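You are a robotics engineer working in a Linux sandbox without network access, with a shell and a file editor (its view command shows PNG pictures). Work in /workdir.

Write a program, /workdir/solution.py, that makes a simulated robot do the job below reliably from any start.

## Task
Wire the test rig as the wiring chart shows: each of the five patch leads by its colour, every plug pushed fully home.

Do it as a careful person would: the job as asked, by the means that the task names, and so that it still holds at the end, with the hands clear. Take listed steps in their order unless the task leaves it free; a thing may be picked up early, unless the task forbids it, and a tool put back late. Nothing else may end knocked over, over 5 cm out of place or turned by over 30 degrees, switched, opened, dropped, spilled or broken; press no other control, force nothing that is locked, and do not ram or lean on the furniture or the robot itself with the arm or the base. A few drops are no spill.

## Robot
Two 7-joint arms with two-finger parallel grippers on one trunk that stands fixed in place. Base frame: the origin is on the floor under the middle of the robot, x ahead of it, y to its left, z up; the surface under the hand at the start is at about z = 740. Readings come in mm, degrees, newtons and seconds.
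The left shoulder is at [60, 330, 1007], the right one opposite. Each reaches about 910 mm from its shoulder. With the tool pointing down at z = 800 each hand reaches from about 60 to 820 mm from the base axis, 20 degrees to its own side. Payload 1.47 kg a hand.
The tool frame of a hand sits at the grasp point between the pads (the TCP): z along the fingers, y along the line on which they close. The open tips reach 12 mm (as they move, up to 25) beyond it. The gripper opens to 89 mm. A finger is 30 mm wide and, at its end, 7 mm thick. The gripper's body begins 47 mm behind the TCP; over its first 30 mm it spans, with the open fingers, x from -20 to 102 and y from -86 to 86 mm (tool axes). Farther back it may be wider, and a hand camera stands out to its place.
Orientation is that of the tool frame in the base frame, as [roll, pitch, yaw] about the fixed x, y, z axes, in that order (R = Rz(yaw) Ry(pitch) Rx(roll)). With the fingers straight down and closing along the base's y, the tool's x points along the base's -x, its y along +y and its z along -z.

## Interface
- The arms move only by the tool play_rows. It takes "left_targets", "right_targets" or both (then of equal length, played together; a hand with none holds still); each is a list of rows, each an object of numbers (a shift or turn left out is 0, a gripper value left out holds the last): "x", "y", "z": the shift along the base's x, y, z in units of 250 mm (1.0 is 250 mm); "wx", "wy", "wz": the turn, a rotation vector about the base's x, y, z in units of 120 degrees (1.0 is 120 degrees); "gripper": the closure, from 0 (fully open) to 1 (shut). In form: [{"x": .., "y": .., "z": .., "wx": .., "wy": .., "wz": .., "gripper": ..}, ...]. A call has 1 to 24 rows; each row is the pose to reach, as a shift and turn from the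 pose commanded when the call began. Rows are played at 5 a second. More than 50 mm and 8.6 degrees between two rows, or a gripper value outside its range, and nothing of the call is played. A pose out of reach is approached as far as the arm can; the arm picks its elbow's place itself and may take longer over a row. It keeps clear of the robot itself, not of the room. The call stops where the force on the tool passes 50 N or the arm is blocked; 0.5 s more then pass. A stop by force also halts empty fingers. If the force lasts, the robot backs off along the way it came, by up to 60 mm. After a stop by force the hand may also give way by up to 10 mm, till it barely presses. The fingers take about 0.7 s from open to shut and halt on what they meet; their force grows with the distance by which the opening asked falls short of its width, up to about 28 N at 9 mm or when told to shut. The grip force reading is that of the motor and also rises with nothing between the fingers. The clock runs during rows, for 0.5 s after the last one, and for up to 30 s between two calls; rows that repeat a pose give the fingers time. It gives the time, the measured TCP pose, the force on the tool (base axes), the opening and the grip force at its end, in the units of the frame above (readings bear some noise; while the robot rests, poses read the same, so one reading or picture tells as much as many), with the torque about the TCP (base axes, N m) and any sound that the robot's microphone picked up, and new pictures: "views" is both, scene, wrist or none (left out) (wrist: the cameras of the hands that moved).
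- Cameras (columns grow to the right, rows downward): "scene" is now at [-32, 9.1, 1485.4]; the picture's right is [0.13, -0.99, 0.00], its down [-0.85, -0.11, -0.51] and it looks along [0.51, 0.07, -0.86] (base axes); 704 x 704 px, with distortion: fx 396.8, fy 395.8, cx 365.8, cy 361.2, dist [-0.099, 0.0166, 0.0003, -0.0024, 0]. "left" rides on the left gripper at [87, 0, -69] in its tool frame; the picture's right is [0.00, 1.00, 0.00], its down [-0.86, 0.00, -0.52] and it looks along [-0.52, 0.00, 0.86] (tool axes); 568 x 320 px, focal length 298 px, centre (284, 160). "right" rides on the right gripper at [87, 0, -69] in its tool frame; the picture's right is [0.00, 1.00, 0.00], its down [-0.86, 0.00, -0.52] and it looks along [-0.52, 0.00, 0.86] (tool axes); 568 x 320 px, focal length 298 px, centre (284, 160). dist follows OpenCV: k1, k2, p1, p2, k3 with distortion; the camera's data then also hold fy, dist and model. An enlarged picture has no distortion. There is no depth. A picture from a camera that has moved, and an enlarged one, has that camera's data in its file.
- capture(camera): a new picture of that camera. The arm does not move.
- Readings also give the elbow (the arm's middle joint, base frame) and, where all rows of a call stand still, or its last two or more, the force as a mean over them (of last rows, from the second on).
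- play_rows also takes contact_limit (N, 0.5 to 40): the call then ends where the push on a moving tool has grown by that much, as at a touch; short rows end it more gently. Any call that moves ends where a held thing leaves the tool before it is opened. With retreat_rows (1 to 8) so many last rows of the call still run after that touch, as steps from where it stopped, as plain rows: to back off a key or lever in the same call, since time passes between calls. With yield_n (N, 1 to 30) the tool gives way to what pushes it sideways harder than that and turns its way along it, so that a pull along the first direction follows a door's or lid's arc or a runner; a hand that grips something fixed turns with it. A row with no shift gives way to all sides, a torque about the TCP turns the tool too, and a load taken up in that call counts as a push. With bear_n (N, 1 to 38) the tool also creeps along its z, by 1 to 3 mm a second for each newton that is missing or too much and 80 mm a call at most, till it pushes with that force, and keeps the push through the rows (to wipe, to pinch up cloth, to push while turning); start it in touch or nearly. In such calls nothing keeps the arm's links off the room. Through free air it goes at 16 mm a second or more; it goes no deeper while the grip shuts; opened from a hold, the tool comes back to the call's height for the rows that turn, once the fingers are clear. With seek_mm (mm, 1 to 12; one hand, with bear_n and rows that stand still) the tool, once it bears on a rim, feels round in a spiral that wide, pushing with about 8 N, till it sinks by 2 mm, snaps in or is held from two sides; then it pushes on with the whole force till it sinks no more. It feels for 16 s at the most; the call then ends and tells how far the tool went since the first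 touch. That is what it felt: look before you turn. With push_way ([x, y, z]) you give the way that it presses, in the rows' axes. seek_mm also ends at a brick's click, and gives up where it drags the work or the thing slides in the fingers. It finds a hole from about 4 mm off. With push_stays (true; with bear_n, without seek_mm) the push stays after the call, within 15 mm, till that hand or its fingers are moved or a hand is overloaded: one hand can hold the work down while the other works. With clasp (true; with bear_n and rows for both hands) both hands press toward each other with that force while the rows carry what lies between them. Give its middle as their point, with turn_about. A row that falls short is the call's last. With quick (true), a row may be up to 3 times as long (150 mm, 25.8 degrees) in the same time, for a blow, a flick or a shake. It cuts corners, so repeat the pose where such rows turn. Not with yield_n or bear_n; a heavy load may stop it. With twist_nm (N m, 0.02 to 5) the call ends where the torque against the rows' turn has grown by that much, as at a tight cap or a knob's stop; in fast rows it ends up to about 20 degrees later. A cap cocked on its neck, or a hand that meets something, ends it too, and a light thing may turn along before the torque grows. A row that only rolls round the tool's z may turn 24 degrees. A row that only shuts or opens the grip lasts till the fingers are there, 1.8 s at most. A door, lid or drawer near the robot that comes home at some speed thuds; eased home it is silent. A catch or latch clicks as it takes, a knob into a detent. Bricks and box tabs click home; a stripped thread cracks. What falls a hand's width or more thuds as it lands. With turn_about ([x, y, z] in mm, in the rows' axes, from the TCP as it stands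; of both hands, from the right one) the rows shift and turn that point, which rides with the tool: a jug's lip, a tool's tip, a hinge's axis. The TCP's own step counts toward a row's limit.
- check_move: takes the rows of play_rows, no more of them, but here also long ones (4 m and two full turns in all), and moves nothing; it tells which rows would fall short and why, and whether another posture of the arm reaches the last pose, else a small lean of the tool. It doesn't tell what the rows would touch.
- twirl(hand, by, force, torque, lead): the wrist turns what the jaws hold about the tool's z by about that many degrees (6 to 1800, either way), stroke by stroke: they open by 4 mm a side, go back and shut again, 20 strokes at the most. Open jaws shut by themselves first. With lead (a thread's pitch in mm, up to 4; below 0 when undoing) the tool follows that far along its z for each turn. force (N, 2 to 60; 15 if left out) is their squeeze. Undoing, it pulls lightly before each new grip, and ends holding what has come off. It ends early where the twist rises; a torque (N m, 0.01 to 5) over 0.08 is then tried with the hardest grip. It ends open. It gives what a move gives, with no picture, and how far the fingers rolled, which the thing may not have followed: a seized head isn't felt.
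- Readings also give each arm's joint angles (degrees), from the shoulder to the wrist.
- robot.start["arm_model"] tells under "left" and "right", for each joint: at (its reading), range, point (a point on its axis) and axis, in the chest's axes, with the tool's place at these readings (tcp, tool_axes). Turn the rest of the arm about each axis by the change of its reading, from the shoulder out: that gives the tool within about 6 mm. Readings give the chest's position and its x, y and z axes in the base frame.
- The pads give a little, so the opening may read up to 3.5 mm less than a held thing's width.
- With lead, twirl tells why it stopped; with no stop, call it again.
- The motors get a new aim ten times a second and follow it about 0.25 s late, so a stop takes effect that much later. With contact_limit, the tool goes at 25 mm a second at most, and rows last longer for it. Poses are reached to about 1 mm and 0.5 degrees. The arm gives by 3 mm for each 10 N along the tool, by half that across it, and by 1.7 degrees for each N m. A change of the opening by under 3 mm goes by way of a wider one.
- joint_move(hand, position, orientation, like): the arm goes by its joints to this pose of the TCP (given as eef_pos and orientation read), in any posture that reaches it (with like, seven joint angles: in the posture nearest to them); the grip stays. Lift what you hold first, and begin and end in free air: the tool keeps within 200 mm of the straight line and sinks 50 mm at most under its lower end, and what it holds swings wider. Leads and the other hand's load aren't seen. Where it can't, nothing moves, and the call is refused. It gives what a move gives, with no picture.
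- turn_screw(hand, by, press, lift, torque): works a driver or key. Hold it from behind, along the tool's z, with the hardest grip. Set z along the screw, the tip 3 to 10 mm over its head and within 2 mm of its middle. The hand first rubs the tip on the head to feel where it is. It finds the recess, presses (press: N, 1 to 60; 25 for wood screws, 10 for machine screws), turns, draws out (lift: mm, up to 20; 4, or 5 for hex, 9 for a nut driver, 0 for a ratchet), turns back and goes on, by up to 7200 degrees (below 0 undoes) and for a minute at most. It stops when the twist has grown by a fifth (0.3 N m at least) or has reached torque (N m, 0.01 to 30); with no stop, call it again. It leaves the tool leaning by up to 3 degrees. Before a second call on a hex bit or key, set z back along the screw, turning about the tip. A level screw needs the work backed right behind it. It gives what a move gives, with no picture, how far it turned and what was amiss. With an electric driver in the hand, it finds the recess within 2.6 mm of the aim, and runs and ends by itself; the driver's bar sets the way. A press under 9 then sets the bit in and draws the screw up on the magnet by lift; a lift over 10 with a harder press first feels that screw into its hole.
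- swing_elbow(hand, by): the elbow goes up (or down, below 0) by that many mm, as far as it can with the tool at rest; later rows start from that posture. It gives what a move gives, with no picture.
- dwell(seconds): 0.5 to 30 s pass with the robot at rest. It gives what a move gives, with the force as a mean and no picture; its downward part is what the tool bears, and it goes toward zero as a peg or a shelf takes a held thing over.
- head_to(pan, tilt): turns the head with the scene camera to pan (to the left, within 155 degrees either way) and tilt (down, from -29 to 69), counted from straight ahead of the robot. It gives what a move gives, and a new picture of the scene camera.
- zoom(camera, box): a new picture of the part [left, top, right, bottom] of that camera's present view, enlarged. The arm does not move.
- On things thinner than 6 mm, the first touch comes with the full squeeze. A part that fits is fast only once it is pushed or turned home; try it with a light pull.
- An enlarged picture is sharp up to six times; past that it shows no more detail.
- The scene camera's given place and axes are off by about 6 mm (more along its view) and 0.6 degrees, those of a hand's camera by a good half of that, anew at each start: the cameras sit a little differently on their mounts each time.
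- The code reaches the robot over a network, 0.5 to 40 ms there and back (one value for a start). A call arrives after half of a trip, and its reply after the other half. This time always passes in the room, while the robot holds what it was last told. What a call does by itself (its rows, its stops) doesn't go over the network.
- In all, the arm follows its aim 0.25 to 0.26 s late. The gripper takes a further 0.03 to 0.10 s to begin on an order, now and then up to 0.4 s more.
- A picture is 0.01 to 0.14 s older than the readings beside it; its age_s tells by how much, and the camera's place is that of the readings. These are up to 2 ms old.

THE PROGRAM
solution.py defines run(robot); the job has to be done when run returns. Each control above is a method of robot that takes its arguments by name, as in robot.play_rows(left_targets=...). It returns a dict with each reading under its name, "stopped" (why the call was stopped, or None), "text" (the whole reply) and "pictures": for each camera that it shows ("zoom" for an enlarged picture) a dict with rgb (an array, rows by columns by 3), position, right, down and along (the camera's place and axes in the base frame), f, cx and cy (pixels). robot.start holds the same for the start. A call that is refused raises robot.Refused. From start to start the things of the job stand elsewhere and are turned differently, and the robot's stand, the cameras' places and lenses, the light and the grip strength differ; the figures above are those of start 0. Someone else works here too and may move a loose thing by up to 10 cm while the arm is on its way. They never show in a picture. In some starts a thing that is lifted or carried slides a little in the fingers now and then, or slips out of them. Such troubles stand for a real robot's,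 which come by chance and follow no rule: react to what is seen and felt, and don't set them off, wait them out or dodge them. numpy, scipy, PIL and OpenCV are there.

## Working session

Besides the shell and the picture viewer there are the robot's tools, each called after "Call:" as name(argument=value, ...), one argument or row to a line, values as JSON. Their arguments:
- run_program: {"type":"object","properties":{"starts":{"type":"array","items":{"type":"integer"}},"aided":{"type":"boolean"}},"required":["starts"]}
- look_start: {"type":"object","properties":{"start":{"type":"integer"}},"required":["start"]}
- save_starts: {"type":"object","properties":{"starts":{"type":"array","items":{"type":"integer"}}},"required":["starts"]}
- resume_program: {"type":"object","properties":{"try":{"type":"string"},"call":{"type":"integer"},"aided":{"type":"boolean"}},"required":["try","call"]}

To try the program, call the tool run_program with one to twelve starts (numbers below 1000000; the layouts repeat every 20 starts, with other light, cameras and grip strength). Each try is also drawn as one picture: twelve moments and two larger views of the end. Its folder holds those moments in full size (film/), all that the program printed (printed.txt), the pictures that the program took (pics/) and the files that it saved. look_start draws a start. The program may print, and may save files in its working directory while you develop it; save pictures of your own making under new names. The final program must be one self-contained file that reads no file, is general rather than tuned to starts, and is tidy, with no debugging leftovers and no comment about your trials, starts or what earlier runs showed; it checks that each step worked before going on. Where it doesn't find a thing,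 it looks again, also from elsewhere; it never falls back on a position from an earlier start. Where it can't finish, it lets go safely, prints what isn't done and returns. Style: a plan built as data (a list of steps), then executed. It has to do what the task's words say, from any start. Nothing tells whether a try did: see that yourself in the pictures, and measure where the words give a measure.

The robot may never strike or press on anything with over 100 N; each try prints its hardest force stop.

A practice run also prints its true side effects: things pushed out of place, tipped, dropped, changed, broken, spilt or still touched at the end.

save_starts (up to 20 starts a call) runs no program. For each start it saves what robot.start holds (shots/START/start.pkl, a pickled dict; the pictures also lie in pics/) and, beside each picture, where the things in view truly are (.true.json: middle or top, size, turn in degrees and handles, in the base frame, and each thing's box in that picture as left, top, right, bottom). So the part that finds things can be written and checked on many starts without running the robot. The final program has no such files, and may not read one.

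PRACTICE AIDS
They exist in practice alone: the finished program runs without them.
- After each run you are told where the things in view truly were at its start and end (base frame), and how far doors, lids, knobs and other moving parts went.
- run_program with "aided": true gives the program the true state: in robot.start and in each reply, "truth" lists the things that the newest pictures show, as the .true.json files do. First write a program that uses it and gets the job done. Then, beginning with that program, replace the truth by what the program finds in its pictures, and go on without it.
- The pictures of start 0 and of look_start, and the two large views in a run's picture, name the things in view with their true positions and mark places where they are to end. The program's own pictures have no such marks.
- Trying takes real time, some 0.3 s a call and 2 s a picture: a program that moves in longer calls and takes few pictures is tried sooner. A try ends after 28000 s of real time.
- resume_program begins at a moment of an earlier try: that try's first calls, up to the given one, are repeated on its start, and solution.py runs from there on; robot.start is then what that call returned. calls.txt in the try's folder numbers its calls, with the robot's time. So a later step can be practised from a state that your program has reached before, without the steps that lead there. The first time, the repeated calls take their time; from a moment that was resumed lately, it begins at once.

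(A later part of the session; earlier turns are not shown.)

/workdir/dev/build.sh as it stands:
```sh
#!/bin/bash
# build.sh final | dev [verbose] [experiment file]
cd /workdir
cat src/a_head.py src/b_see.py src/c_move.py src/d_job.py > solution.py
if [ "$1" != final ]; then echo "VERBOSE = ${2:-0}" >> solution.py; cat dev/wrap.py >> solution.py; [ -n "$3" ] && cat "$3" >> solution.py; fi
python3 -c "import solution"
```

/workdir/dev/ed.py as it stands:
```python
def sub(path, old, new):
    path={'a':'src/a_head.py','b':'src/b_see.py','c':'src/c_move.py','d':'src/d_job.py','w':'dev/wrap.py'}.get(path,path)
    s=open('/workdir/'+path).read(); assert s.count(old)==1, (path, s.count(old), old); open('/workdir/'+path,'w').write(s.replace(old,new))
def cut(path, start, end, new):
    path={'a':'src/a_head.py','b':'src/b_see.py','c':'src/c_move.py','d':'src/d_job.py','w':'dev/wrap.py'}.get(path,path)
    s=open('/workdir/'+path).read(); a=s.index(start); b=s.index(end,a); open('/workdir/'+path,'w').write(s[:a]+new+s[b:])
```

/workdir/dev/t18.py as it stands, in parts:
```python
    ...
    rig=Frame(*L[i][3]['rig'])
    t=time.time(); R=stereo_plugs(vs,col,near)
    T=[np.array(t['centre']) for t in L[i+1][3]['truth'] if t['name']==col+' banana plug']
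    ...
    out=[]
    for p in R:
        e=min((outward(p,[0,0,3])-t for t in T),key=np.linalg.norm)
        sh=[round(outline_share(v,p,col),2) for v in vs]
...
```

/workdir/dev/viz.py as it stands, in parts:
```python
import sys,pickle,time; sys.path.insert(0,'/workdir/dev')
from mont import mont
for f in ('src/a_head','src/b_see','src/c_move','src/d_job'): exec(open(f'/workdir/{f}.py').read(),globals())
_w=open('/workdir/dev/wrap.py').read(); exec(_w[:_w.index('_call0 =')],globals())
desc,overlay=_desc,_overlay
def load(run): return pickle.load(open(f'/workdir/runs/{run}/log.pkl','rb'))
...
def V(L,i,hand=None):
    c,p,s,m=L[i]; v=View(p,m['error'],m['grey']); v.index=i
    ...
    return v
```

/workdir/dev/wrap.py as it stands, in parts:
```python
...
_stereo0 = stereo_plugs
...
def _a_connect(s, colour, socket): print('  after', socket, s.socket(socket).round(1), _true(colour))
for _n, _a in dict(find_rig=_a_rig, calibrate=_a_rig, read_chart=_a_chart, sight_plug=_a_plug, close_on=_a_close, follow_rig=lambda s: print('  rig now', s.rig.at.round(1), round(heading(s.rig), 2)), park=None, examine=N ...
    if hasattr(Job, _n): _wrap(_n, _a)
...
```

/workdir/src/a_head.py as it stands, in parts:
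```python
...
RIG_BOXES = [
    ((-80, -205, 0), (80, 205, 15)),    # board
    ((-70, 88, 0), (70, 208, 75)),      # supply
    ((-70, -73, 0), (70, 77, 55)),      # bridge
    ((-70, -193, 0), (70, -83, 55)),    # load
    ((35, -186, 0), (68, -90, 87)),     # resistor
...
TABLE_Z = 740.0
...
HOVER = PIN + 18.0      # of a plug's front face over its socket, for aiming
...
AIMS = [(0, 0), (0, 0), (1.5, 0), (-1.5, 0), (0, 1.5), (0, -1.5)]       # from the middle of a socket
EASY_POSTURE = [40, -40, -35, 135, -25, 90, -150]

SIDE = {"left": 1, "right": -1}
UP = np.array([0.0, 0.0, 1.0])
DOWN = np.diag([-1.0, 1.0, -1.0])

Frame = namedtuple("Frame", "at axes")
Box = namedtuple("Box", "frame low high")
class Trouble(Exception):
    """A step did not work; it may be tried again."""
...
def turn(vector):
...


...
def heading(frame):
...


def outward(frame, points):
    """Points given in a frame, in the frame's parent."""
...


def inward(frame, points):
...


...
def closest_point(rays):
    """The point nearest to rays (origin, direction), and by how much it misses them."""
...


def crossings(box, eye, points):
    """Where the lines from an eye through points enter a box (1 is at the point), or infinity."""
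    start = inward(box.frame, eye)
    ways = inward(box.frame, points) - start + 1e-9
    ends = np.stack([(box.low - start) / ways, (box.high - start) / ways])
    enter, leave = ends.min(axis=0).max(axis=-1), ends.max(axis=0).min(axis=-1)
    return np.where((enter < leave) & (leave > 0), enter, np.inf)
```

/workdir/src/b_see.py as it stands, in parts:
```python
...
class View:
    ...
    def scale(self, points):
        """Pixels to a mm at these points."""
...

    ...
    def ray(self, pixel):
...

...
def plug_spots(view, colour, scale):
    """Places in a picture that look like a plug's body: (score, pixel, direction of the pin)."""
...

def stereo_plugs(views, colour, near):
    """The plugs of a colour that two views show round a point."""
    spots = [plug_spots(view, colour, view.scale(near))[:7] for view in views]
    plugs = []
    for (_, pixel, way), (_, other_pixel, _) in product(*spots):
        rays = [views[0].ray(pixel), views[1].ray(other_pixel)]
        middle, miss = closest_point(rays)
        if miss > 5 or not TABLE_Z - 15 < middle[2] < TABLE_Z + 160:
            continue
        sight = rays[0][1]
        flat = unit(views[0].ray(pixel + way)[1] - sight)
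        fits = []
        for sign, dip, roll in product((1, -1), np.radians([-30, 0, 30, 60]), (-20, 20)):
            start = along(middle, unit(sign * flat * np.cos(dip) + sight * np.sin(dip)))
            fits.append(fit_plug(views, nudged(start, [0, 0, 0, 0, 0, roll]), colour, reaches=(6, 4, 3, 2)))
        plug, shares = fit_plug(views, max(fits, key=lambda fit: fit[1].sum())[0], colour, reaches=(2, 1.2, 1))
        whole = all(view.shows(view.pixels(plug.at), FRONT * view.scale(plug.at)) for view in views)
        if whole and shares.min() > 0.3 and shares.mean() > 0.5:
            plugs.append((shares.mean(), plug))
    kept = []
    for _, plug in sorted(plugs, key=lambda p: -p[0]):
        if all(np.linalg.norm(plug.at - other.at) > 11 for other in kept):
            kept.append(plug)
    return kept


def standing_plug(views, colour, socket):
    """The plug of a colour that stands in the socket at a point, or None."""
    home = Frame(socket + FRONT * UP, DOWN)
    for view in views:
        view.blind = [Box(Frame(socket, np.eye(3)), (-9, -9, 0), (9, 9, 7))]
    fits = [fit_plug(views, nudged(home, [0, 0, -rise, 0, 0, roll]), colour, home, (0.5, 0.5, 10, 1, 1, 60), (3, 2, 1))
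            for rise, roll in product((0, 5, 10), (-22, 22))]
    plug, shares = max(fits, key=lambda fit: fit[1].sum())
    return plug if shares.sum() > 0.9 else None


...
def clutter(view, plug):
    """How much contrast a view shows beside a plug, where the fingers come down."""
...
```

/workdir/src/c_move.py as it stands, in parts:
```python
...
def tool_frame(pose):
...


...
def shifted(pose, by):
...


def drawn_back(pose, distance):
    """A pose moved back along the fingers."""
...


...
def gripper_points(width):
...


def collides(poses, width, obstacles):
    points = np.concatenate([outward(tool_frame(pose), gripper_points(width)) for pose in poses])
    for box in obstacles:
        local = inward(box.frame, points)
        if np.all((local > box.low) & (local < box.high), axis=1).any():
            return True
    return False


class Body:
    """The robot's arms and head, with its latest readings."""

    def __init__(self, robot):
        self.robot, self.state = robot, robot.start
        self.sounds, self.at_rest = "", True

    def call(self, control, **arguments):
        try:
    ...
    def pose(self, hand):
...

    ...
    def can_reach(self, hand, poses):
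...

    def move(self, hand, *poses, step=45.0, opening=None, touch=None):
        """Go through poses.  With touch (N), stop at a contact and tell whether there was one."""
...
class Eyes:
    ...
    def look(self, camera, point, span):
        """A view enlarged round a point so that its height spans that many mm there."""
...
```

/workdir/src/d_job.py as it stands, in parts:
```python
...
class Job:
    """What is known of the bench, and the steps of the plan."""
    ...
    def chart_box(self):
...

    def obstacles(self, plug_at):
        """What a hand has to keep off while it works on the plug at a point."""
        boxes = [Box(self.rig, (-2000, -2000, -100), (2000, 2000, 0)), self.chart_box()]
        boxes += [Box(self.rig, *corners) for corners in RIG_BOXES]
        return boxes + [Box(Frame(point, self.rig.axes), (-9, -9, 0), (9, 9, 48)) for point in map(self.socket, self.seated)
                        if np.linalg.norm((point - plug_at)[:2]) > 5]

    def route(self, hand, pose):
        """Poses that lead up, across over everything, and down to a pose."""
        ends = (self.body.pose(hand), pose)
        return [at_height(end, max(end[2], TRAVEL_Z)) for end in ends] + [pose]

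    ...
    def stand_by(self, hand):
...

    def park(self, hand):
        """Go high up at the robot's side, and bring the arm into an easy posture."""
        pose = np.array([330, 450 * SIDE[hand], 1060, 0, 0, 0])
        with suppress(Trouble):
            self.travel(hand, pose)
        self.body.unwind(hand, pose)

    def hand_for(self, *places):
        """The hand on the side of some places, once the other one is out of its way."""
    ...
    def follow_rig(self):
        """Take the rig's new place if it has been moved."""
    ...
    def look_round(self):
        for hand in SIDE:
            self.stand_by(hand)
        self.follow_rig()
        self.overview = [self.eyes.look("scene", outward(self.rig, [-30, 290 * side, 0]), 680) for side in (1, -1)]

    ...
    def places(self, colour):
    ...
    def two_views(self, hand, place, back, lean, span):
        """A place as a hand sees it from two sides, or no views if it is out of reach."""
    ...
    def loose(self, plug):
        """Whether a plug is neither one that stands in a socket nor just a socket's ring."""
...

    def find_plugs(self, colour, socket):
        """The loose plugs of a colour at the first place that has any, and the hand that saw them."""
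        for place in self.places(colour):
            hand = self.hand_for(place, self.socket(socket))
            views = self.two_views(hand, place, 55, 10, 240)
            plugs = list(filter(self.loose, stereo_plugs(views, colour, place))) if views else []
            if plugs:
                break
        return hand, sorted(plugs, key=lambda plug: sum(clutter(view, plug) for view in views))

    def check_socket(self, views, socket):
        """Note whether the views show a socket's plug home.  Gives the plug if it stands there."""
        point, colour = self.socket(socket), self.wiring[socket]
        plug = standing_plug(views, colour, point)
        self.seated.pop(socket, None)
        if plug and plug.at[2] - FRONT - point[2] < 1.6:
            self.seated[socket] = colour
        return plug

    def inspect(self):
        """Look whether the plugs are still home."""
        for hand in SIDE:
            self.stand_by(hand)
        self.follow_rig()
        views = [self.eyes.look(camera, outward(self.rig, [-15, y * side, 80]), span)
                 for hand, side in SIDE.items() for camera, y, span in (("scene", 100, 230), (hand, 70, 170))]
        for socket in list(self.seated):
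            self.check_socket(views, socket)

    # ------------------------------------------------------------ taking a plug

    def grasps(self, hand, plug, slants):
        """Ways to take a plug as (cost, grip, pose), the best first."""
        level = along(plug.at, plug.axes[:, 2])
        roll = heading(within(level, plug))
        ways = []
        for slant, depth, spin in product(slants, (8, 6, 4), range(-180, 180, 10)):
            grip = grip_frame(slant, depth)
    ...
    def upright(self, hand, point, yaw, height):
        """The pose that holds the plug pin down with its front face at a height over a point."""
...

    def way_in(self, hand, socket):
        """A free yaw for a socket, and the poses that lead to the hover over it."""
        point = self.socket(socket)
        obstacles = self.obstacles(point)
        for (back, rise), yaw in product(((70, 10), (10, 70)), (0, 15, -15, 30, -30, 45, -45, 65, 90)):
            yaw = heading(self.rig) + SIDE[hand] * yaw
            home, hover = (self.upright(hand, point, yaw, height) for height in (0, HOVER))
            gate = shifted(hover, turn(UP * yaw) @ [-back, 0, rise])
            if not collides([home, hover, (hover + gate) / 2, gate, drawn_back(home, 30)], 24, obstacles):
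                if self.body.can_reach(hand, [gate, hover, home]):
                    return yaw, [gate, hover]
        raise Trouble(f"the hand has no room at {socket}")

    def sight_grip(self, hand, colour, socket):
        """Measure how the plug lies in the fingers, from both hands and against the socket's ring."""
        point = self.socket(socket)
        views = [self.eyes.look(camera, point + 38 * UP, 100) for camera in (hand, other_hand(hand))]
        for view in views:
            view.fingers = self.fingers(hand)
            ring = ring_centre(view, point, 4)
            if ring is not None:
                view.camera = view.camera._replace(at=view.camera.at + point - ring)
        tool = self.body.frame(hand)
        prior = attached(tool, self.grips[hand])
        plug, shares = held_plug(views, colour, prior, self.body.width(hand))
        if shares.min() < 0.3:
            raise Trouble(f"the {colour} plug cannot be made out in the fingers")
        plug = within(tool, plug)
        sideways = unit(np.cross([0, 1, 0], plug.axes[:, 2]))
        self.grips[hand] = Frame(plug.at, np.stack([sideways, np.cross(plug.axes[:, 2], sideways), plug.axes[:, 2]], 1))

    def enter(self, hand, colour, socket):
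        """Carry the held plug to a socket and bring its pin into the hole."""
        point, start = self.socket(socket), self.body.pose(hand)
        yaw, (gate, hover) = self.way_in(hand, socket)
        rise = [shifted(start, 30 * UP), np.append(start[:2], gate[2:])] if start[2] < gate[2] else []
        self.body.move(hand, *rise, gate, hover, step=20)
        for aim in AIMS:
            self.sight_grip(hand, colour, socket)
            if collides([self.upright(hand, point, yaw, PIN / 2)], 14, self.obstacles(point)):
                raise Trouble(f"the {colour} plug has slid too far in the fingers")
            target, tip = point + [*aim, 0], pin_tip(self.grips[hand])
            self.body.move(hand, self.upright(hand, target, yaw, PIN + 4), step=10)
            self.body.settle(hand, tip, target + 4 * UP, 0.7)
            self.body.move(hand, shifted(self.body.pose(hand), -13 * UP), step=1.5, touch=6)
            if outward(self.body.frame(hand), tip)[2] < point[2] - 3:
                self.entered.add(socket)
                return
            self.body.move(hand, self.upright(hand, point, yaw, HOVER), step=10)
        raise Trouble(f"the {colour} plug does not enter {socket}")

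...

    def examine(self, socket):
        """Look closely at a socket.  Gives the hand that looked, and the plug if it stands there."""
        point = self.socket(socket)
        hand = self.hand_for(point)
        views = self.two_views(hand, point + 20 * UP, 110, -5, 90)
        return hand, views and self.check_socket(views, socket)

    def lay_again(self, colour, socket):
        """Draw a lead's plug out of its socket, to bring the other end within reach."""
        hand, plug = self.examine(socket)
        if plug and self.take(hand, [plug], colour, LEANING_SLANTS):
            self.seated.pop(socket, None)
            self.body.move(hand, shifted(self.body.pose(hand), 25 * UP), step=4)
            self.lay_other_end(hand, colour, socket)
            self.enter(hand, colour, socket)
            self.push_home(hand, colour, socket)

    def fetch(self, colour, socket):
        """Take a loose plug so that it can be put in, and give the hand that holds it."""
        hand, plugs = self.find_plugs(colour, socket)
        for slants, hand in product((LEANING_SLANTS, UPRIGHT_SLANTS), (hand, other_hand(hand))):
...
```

```bash
cd /workdir/dev; python3 - <<'E'
from ed import *
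sub('a','''def crossings(box, eye, points):''','''def inside(boxes, points):
    """Whether any of the points lies in any of the boxes."""
    return any(np.all((local > box.low) & (local < box.high), axis=-1).any()
               for box in boxes for local in [inward(box.frame, points)])


def crossings(box, eye, points):''')
sub('a','''EASY_POSTURE = [40, -40, -35, 135, -25, 90, -150]
''','''EASY_POSTURE = [40, -40, -35, 135, -25, 90, -150]
LEFT_SHOULDER = np.array([60.0, 330.0, 1007.0])
WRIST_BEHIND = 260.0    # from the TCP
WRIST_ROOM = 250.0      # from the shoulder; any nearer, and the elbow folds up against its stop
''')
cut('b','def stereo_plugs','        sight = rays[0][1]','''def stereo_plugs(views, colour, near, solids):
    """The plugs of a colour that two views show round a point, outside some solid boxes, as
    (share of the outline that fits, plug), the clearest first."""
    spots = [plug_spots(view, colour, view.scale(near))[:7] for view in views]
    finds = []
    for (_, pixel, way), (_, other_pixel, _) in product(*spots):
        rays = [views[0].ray(pixel), views[1].ray(other_pixel)]
        middle, miss = closest_point(rays)
        if miss > 5 or middle[2] > TABLE_Z + 160 or inside(solids, middle + 15 * UP):
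            continue
''')
cut('b','        if whole and shares.min() > 0.3','def standing_plug','''        if whole and shares.min() > 0.3 and shares.mean() > 0.55 and not inside(solids, plug.at):
            finds.append((shares.mean(), plug))
    kept = []
    for share, plug in sorted(finds, key=lambda find: -find[0]):
        if all(np.linalg.norm(plug.at - other.at) > 11 for _, other in kept):
            kept.append((share, plug))
    return kept


''')
cut('c','def collides','class Body','''def collides(poses, width, obstacles):
    return inside(obstacles, np.concatenate([outward(tool_frame(pose), gripper_points(width)) for pose in poses]))


def cramp(hand, poses):
    """By how much the wrist comes too near to its shoulder on the way through poses."""
    wrists = [drawn_back(pose, WRIST_BEHIND)[:3] for a, b in zip(poses, poses[1:]) for pose in np.linspace(a, b, 5)]
    return max(0, WRIST_ROOM - np.linalg.norm(wrists - LEFT_SHOULDER * [1, SIDE[hand], 1], axis=1).min())


''')
cut('d','    def obstacles','    def route','''    def solids(self):
        """The table, the chart and the rig."""
        return ([Box(self.rig, (-2000, -2000, -2000), (2000, 2000, 0)), self.chart_box()]
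                + [Box(self.rig, *corners) for corners in RIG_BOXES])

    def obstacles(self, plug_at):
        """What a hand has to keep off while it works on the plug at a point."""
        points = [point for point in map(self.socket, self.seated) if np.linalg.norm((point - plug_at)[:2]) > 5]
        return self.solids() + [Box(Frame(point, self.rig.axes), (-9, -9, 0), (9, 9, 48)) for point in points]

''')
cut('d','    def find_plugs','    def check_socket','''    def find_plugs(self, colour, socket):
        """Search till a loose plug of a colour is seen clearly.  Gives the hand that saw the best
        one, and the plugs there, the most freely lying first."""
        best = (0, "left", [])
        for place in self.places(colour):
            hand = self.hand_for(place, self.socket(socket))
            views = self.two_views(hand, place, 55, 10, 240)
            finds = [find for find in views and stereo_plugs(views, colour, place, self.solids()) if self.loose(find[1])]
            if finds and finds[0][0] > best[0]:
                plugs = [plug for share, plug in finds if share > finds[0][0] - 0.15]
                best = finds[0][0], hand, sorted(plugs, key=lambda plug: sum(clutter(view, plug) for view in views))
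            if best[0] > 0.7:
                break
        return best[1:]

''')
cut('d','    def inspect','    # ------------------------------------------------------------ taking','''    def examine(self, socket):
        """Look closely at a socket.  Gives the hand that looked, and the plug if it stands there."""
        point = self.socket(socket)
        hand = self.hand_for(point)
        views = self.two_views(hand, point + 20 * UP, 110, -5, 90)
        return hand, views and self.check_socket(views, socket)

    def inspect(self):
        """Look whether the plugs are still home: from afar, then closely where there is a doubt."""
        self.clear_hands()
        self.follow_rig()
        views = [self.eyes.look(camera, outward(self.rig, [-15, y * side, 80]), span)
                 for hand, side in SIDE.items() for camera, y, span in (("scene", 100, 230), (hand, 70, 170))]
        for socket in list(self.seated):
            self.check_socket(views, socket)
            if socket not in self.seated:
                self.examine(socket)
        self.clear_hands()

''')
s=open('/workdir/src/d_job.py').read()
a=s.rindex('    def examine'); b=s.index('    def lay_again')
open('/workdir/src/d_job.py','w').write(s[:a]+s[b:])
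sub('d','''        for hand in SIDE:
            self.stand_by(hand)
        self.follow_rig()
        self.overview''','''        self.clear_hands()
        self.follow_rig()
        self.overview''')
sub('d','''    def park(self, hand):''','''    def clear_hands(self):
        for hand in SIDE:
            self.stand_by(hand)

    def park(self, hand):''')
cut('d','    def way_in','    def sight_grip','''    def way_in(self, hand, socket):
        """A free yaw for a socket, and the poses that carry the held plug to the hover over it."""
        point, start = self.socket(socket), self.body.pose(hand)
        obstacles, ways = self.obstacles(point), []
        for (back, rise), yaw in product(((70, 10), (10, 70)), (0, 15, -15, 30, -30, 45, -45, 65, 90)):
            yaw = heading(self.rig) + SIDE[hand] * yaw
            home, hover = (self.upright(hand, point, yaw, height) for height in (0, HOVER))
            gate = shifted(hover, turn(UP * yaw) @ [-back, 0, rise])
            lift = [shifted(start, 30 * UP), np.array([*start[:2], gate[2], yaw, 0, 0])] if start[2] < gate[2] else []
            hanging = [shifted(pose, -20 * UP) for pose in np.linspace([start, *lift][-1], gate, 6)]
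            if not collides([*hanging, gate, (hover + gate) / 2, hover, home, drawn_back(home, 30)], 24, obstacles):
                ways.append((cramp(hand, [*lift[1:], gate, hover, home]), yaw, [*lift, gate, hover], home))
        for _, yaw, poses, home in sorted(ways, key=lambda way: way[0]):
            if self.body.can_reach(hand, [*poses, home]):
                return yaw, poses
        raise Trouble(f"the hand has no room at {socket}")

''')
sub('d','''        point, start = self.socket(socket), self.body.pose(hand)
        yaw, (gate, hover) = self.way_in(hand, socket)
        rise = [shifted(start, 30 * UP), np.append(start[:2], gate[2:])] if start[2] < gate[2] else []
        self.body.move(hand, *rise, gate, hover, step=20)
''','''        point = self.socket(socket)
        yaw, poses = self.way_in(hand, socket)
        self.body.move(hand, *poses, step=20)
''')
sub('w','''def stereo_plugs(views, colour, near):
    R = _stereo0(views, colour, near)''','''def stereo_plugs(views, colour, near, solids):
    R = _stereo0(views, colour, near, solids)''')
sub('w','''    for p in R:
        sh = [round''','''    for _, p in R:
        sh = [round''')
sub('w','''for _n, _a in dict(''','''_way0 = Job.way_in
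def _way(self, hand, socket):
    yaw, poses = _way0(self, hand, socket)
    print('  way in', hand, 'yaw', round(SIDE[hand] * (yaw - heading(self.rig))), 'gate rise', round(poses[-2][2] - poses[-1][2]), 'cramp', round(cramp(hand, poses)))
    return yaw, poses
Job.way_in = _way
for _n, _a in dict(''')
E
cd ..; sed -i 's/R=stereo_plugs(vs,col,near)/J=Job.__new__(Job); J.rig=rig; J.chart=attached(rig,standing(190,0,0,0)); R=[p for _,p in stereo_plugs(vs,col,near,J.solids()) if J.loose(p)]/' dev/t18.py; python3 dev/t18.py 014_start14,015_start37,015_start22 black; dev/build.sh dev 0
```

```text
014_start14 40 black 3.9s ok [ 1.7 -1.6 -1.9] [0.86, 0.81] | ok [ 1.5 -1.7 -1. ] [0.78, 0.87] 
014_start14 45 black 9.3s ok [-1.2 -0.   0.8] [0.92, 0.81] | FALSE [-79.  36.  44.] [0.6, 0.53] 
015_start37 37 black 3.9s ok [0.3 0.1 0.5] [0.9, 0.85] | ok [ 0.  -0.   0.1] [0.89, 0.85] 
015_start37 42 black 6.1s ok [ 0.7  0.3 -0.7] [0.95, 0.94] | FALSE [-87.  50.  55.] [0.67, 0.5] 
015_start22 49 black 3.9s ok [ 0.8 -1.1  0.6] [0.9, 0.88] | ok [ 0.9 -1.3  0.3] [0.9, 0.86] 
015_start22 54 black 4.9s ok [ 1.5 -0.7 -0.3] [0.86, 0.91] 
015_start22 60 black 9.9s ok [-0.  -1.7  0.8] [0.89, 0.87] | FALSE [-76.  34.  40.] [0.55, 0.69] 
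015_start22 62 black 2.5s  
015_start22 64 black 8.3s ok [ 0.3 -1.8  0. ] [0.92, 0.73] | FALSE [-82.  36.  51.] [0.6, 0.56] | FALSE [-74. -43.  38.] [0.53, 0.61] 
015_start22 66 black 6.9s  
015_start22 68 black 0.3s  
015_start22 70 black 4.9s  MISSED [[-12.0, 125.0, 86.0]]
015_start22 72 black 3.3s  
015_start22 78 black 7.4s ok [-0.3 -1.6  1.5] [0.9, 0.87] 
015_start22 80 black 1.3s  
015_start22 82 black 6.8s ok [ 0.8 -1.7 -0.8] [0.91, 0.73] | FALSE [-74.  36.  39.] [0.66, 0.61] | FALSE [-78. -37.  43.] [0.66, 0.59] 
015_start22 84 black 4.9s  
015_start22 86 black 1.1s  
015_start22 88 black 3.0s  MISSED [[-12.0, 125.0, 86.0]]
015_start22 90 black 2.8s  
015_start22 124 black 8.1s ok [-0.  -1.2  0.4] [0.87, 0.91] 
015_start22 126 black 6.2s ok [ 0.7 -1.5 -0.3] [0.93, 0.69] | FALSE [-74.  33.  39.] [0.65, 0.64] | FALSE [-84.  -0.  54.] [0.52, 0.59] 
015_start22 128 black 4.8s  
015_start22 130 black 1.2s  
015_start22 132 black 2.4s  MISSED [[-12.0, 125.0, 86.0]]
015_start22 134 black 7.6s  
015_start22 140 black 9.9s ok [ 0.5 -1.1 -0.1] [0.89, 0.91] | FALSE [-74.  34.  38.] [0.52, 0.76] 
```

Call:
run_program(
  starts=[42,27],
  aided=true,
)

```text
start 42: the program ran to its end; ended at 538 s after 378 calls; force stops 0; side effects: none; picture: runs/016_start42/film.png
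truly, at the start (base frame, mm): red patch lead middle [401.0, 524.0, 748.0]; black patch lead middle [405.0, 448.0, 748.0]; black banana plug middle [301.0, 422.0, 751.0], turned -87.0 degrees; green patch lead middle [409.0, 372.0, 748.0]; green banana plug middle [303.0, 386.0, 751.0], turned -87.0 degrees; green banana plug middle [305.0, 347.0, 751.0], turned -87.0 degrees; yellow patch lead middle [430.0, -197.0, 748.0]; yellow banana plug middle [327.0, -169.0, 751.0], turned -94.0 degrees; yellow banana plug middle [324.0, -209.0, 751.0], turned -95.0 degrees; blue patch lead middle [424.0, -273.0, 748.0]; blue banana plug middle [321.0, -245.0, 751.0], turned -94.0 degrees; blue banana plug middle [318.0, -285.0, 751.0], turned -95.0 degrees; first lead tray middle [373.0, 446.0, 744.0], turned -87.0 degrees; wiring chart middle [639.0, 110.0, 873.0], turned -93.0 degrees; test rig middle [414.0, 94.0, 783.0], turned -89.0 degrees; grey t-shirt middle [659.0, 710.0, 769.0]
truly, at the end (base frame, mm): red patch lead middle [411.0, 232.0, 855.0]; red banana plug middle [435.0, 143.0, 807.0], turned -88.0 degrees; red banana plug middle [399.0, 266.0, 827.0], turned -58.0 degrees; black patch lead middle [440.0, 192.0, 881.0]; black banana plug middle [400.0, 142.0, 807.0], turned 106.0 degrees; black banana plug middle [400.0, 218.0, 827.0], turned -58.0 degrees; green patch lead middle [372.0, 186.0, 865.0]; green banana plug middle [363.0, 241.0, 827.0], turned -58.0 degrees; green banana plug middle [365.0, 105.0, 807.0], turned 104.0 degrees; yellow patch lead middle [459.0, -16.0, 890.0]; yellow banana plug middle [436.0, 50.0, 807.0], turned -89.0 degrees; yellow banana plug middle [406.0, -70.0, 807.0], turned -90.0 degrees; blue patch lead middle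 [412.0, 11.0, 897.0]; blue banana plug middle [384.0, 50.0, 807.0], turned -90.0 degrees; blue banana plug middle [368.0, -19.0, 807.0], turned -89.0 degrees; white banana plug middle [315.0, -321.0, 751.0], turned -94.0 degrees
, [0.5, 0.4, 0.0]]
   settled 0 [-0.1 -0.5 -0.5]
    468.9 l n9 [344.5, 230.4, 857.1, 31.1, -0.2, -34.5] F [0.0, 0.1, -1.9] w 12.8 27.8 q [17, -33, 19, 172, -43, 31, -79] el 1281 stopped in row 9 (left hand): touch
   probe True [-0.1  0.6 -6.5]
    471.0 l n8 [344.8, 229.6, 847.5, 31.5, -0.3, -34.9] F [-5.84, 6.1, 14.55] w 13.2 27.6 q [14, -30, 21, 172, -46, 29, -75] el 1285 heard: snap
  after SUPPLY EARTH [363.6 241.6 815.6] [([363.0, 241.0, 827.0], -58.0, 1), ([320.0, 59.0, 753.0], 107.0, 64)]
474.0 call 294 == connect ('green', 'BRIDGE EARTH') cpu 74
  stereo #70 green [253.0, 130.0, 761.0] true [([363.0, 241.0, 827.0], -58.0, 1), ([320.0, 59.0, 753.0], 107.0, 64)]
     found c[319.5, 59.3, 754.8] psi 68 tilt 70.4 roll -16 [0.92, 0.9] clutter 0.046
  refit #72 c[319.4, 60.1, 755.3] psi 67 tilt 69.3 roll -13 [0.94] true [([320.0, 59.0, 753.0], 107.0, 64)]
  closed left pose [309.0, 76.0, 780.0, 50.0, -37.0, 10.0] nominal [-2.2  0.  29.6] held [-3.4  0.  29.5] w 13.6 true [([322.0, 58.0, 753.0], 139.0, 67)]
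  way in left yaw 15 gate rise 10 cramp 51
  grip #73 c[370.3, 106.6, 840.5] psi 173 tilt 4.3 roll -23 [0.92 0.83] true [([370.0, 106.0, 840.0], 101.0, 5)] held [-5.1 -0.6 33.2] slant 40.2 anchors [[0.0, 0.0, 0.0], [0.3, 0.0, 0.0]]
   settled 1 [-0.5 -0.  -0.3]
   probe False [-0.4 -0.1 -7.7]
    512.1 l n8 [337.9, 96.5, 827.3, 16.1, 1.8, -51.1] F [-0.92, 1.96, 13.51] w 13.1 28.0 q [116, -3, -52, 155, -78, 54, -36] el 1300 heard: snap
  after BRIDGE EARTH [365.9 105.6 795.6] [([363.0, 241.0, 827.0], -58.0, 0), ([365.0, 105.0, 807.0], 104.0, 1)]
515.1 call 316 == inspect () cpu 84
515.1 call 316 == park ('left',) cpu 84
  rig now [414.1  94.4 740.6] 0.94
  standing #76 yellow ([-0.2, 0.0, 0.2], [0.0, 0.67, 0.88, 0.89])
  standing #76 yellow ([-0.3, 0.3, 0.1], [0.0, 0.55, 0.74, 0.83])
  standing #76 red ([-0.0, 0.0, 0.2], [0.69, 0.83, 0.0, 0.32])
  standing #76 red ([-0.2, 0.2, 0.2], [0.72, 0.06, 0.0, 0.51])
  standing #76 black ([-0.3, -0.0, -0.2], [0.77, 0.85, 0.0, 0.66])
  standing #76 black ([0.1, 0.1, -0.5], [0.49, 0.35, 0.0, 0.61])
  standing #76 blue ([-0.2, 0.0, 1.6], [0.0, 0.87, 0.67, 0.39])
  standing #76 blue ([-0.6, 0.1, 3.7], [0.0, 0.07, 0.9, 0.73])
523.2 call 325 == examine ('BRIDGE OUT B',) cpu 88
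  standing #80 blue ([-0.2, 0.0, 0.8], [0.86, 0.89])
  standing #76 green ([-0.3, -0.1, 0.3], [0.9, 0.73, 0.0, 0.75])
  standing #76 green ([-0.4, -0.3, 0.9], [0.74, 0.95, 0.66, 0.52])
All five leads are connected.
calls 332 pictures 82 cpu 90

start 27: the program ran to its end; ended at 481 s after 346 calls; force stops 0; side effects: none; picture: runs/016_start27/film.png
truly, at the start (base frame, mm): red patch lead middle [420.0, 381.0, 748.0]; red banana plug middle [314.0, 384.0, 751.0], turned -81.0 degrees; red banana plug middle [320.0, 345.0, 751.0], turned -81.0 degrees; black patch lead middle [432.0, 305.0, 748.0]; black banana plug middle [325.0, 309.0, 751.0], turned -81.0 degrees; black banana plug middle [331.0, 270.0, 751.0], turned -81.0 degrees; green patch lead middle [443.0, 230.0, 748.0]; green banana plug middle [337.0, 234.0, 751.0], turned -81.0 degrees; green banana plug middle [343.0, 194.0, 751.0], turned -81.0 degrees; yellow patch lead middle [428.0, -381.0, 748.0]; yellow banana plug middle [337.0, -324.0, 751.0], turned -111.0 degrees; yellow banana plug middle [323.0, -362.0, 751.0], turned -111.0 degrees; blue patch lead middle [401.0, -452.0, 748.0]; blue banana plug middle [310.0, -395.0, 751.0], turned -111.0 degrees; blue banana plug middle [296.0, -433.0, 751.0], turned -111.0 degrees; test rig middle [418.0, -66.0, 783.0], turned -90.0 degrees
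truly, at the end (base frame, mm): red patch lead middle [461.0, 51.0, 894.0]; red banana plug middle [440.0, -18.0, 807.0], turned -180.0 degrees; red banana plug middle [406.0, 106.0, 827.0], turned -91.0 degrees; black patch lead middle [452.0, 25.0, 876.0]; black banana plug middle [405.0, -18.0, 807.0], turned -180.0 degrees; black banana plug middle [406.0, 58.0, 827.0], turned -90.0 degrees; green patch lead middle [412.0, 18.0, 890.0]; green banana plug middle [370.0, 82.0, 827.0], turned -90.0 degrees; green banana plug middle [370.0, -54.0, 807.0], turned 0.0 degrees; yellow patch lead middle [463.0, -191.0, 867.0]; yellow banana plug middle [440.0, -110.0, 807.0], turned 180.0 degrees; yellow banana plug middle [407.0, -230.0, 807.0], turned -121.0 degrees; blue patch lead middle [417.0, -164.0, 888.0]; blue banana plug middle [388.0, -110.0, 807.0], turned -180.0 degrees; blue banana plug middle [369.0, -177.0, 807.0], turned -120.0 degrees; second lead tray middle [371.0, -440.0, 744.0], turned -111.0 degrees
[([337.0, 233.0, 752.0], -81.0, 90)]
  way in left yaw 0 gate rise 10 cramp 0
  grip #58 c[372.4, 82.5, 861.4] psi 118 tilt 0.2 roll 7 [0.94 0.84] true [([371.0, 82.0, 861.0], -90.0, 2)] held [-8.2 -0.1 26.1] slant 60.3 anchors [[0.7, -0.0, 0.0], [0.5, 0.9, 0.0]]
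   settled 0 [-0.2  0.6 -0.4]
   probe False [-0.5 -0.2 -8.6]
    432.1 l n8 [350.7, 82.2, 848.1, -0.1, 0.0, -30.4] F [-4.99, 3.94, 15.87] w 13.3 28.0 q [-12, -26, 65, 163, -3, 11, -122] el 1276 heard: snap
  after SUPPLY EARTH [370.4  82.6 815.2] [([370.0, 82.0, 827.0], -90.0, 0), ([294.0, -4.0, 753.0], -42.0, 64)]
435.0 call 268 == connect ('green', 'BRIDGE EARTH') cpu 64
435.0 call 268 == park ('left',) cpu 64
  stereo #60 green [258.0, -27.0, 760.0] true [([370.0, 82.0, 827.0], -90.0, 0), ([294.0, -4.0, 753.0], -42.0, 64)]
     found c[295.3, -4.1, 752.4] psi 12 tilt 59.8 roll 36 [0.71, 0.83] clutter 0.014
  refit #62 c[295.1, -4.0, 752.4] psi 14 tilt 61.3 roll 37 [0.92] true [([294.0, -4.0, 753.0], -42.0, 64)]
  closed left pose [300.0, 8.0, 777.0, -1.0, -26.0, 4.0] nominal [ 0.1  0.  26.3] held [ 0.9  0.  26.5] w 13.5 true [([295.0, -4.0, 753.0], -39.0, 64)]
  way in left yaw 0 gate rise 10 cramp 0
  grip #63 c[368.5, -52.6, 840.8] psi -2 tilt 3.8 roll -2 [0.92 0.89] true [([368.0, -53.0, 841.0], 0.0, 4)] held [ 1.1  0.1 25.5] slant 32.1 anchors [[0.7, -0.1, 0.0], [0.1, 0.2, 0.0]]
   settled 0 [ 0.3 -0.2  1.4]
   probe False [-0.3  0.1 -7.5]
    468.8 l n8 [348.9, -53.6, 824.4, 0.2, -0.2, -58.4] F [-4.74, 4.69, 14.62] w 13.3 28.2 q [100, 18, -30, 136, -85, 46, -34] el 1272 heard: snap
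  after BRIDGE EARTH [369.8 -53.4 795.2] [([370.0, 82.0, 827.0], -90.0, 0), ([370.0, -54.0, 807.0], 0.0, 0)]
471.9 call 292 == inspect () cpu 70
471.9 call 292 == park ('left',) cpu 70
  rig now [417.8 -65.6 740.2] -0.24
  standing #66 yellow ([0.2, -0.0, 0.3], [0.0, 0.64, 0.92, 0.88])
  standing #66 yellow ([0.1, 0.1, 0.6], [0.0, 0.56, 0.84, 0.85])
  standing #66 red ([-0.2, 0.0, 0.7], [0.77, 0.91, 0.0, 0.46])
  standing #66 red ([-0.4, 0.3, 0.6], [0.96, 0.25, 0.0, 0.58])
  standing #66 black ([-0.1, 0.2, -0.2], [0.83, 0.89, 0.0, 0.65])
  standing #66 black ([-0.0, 0.2, -0.2], [0.99, 0.51, 0.0, 0.52])
  standing #66 blue ([0.0, 0.2, 0.3], [0.0, 0.9, 0.8, 0.5])
  standing #66 blue ([-0.1, 0.2, 1.2], [0.0, 0.49, 0.96, 0.74])
  standing #66 green ([-0.1, -0.1, 0.4], [0.87, 0.89, 0.0, 0.78])
  standing #66 green ([0.1, -0.1, 0.9], [0.87, 0.7, 0.83, 0.71])
All five leads are connected.
calls 301 pictures 70 cpu 76
```

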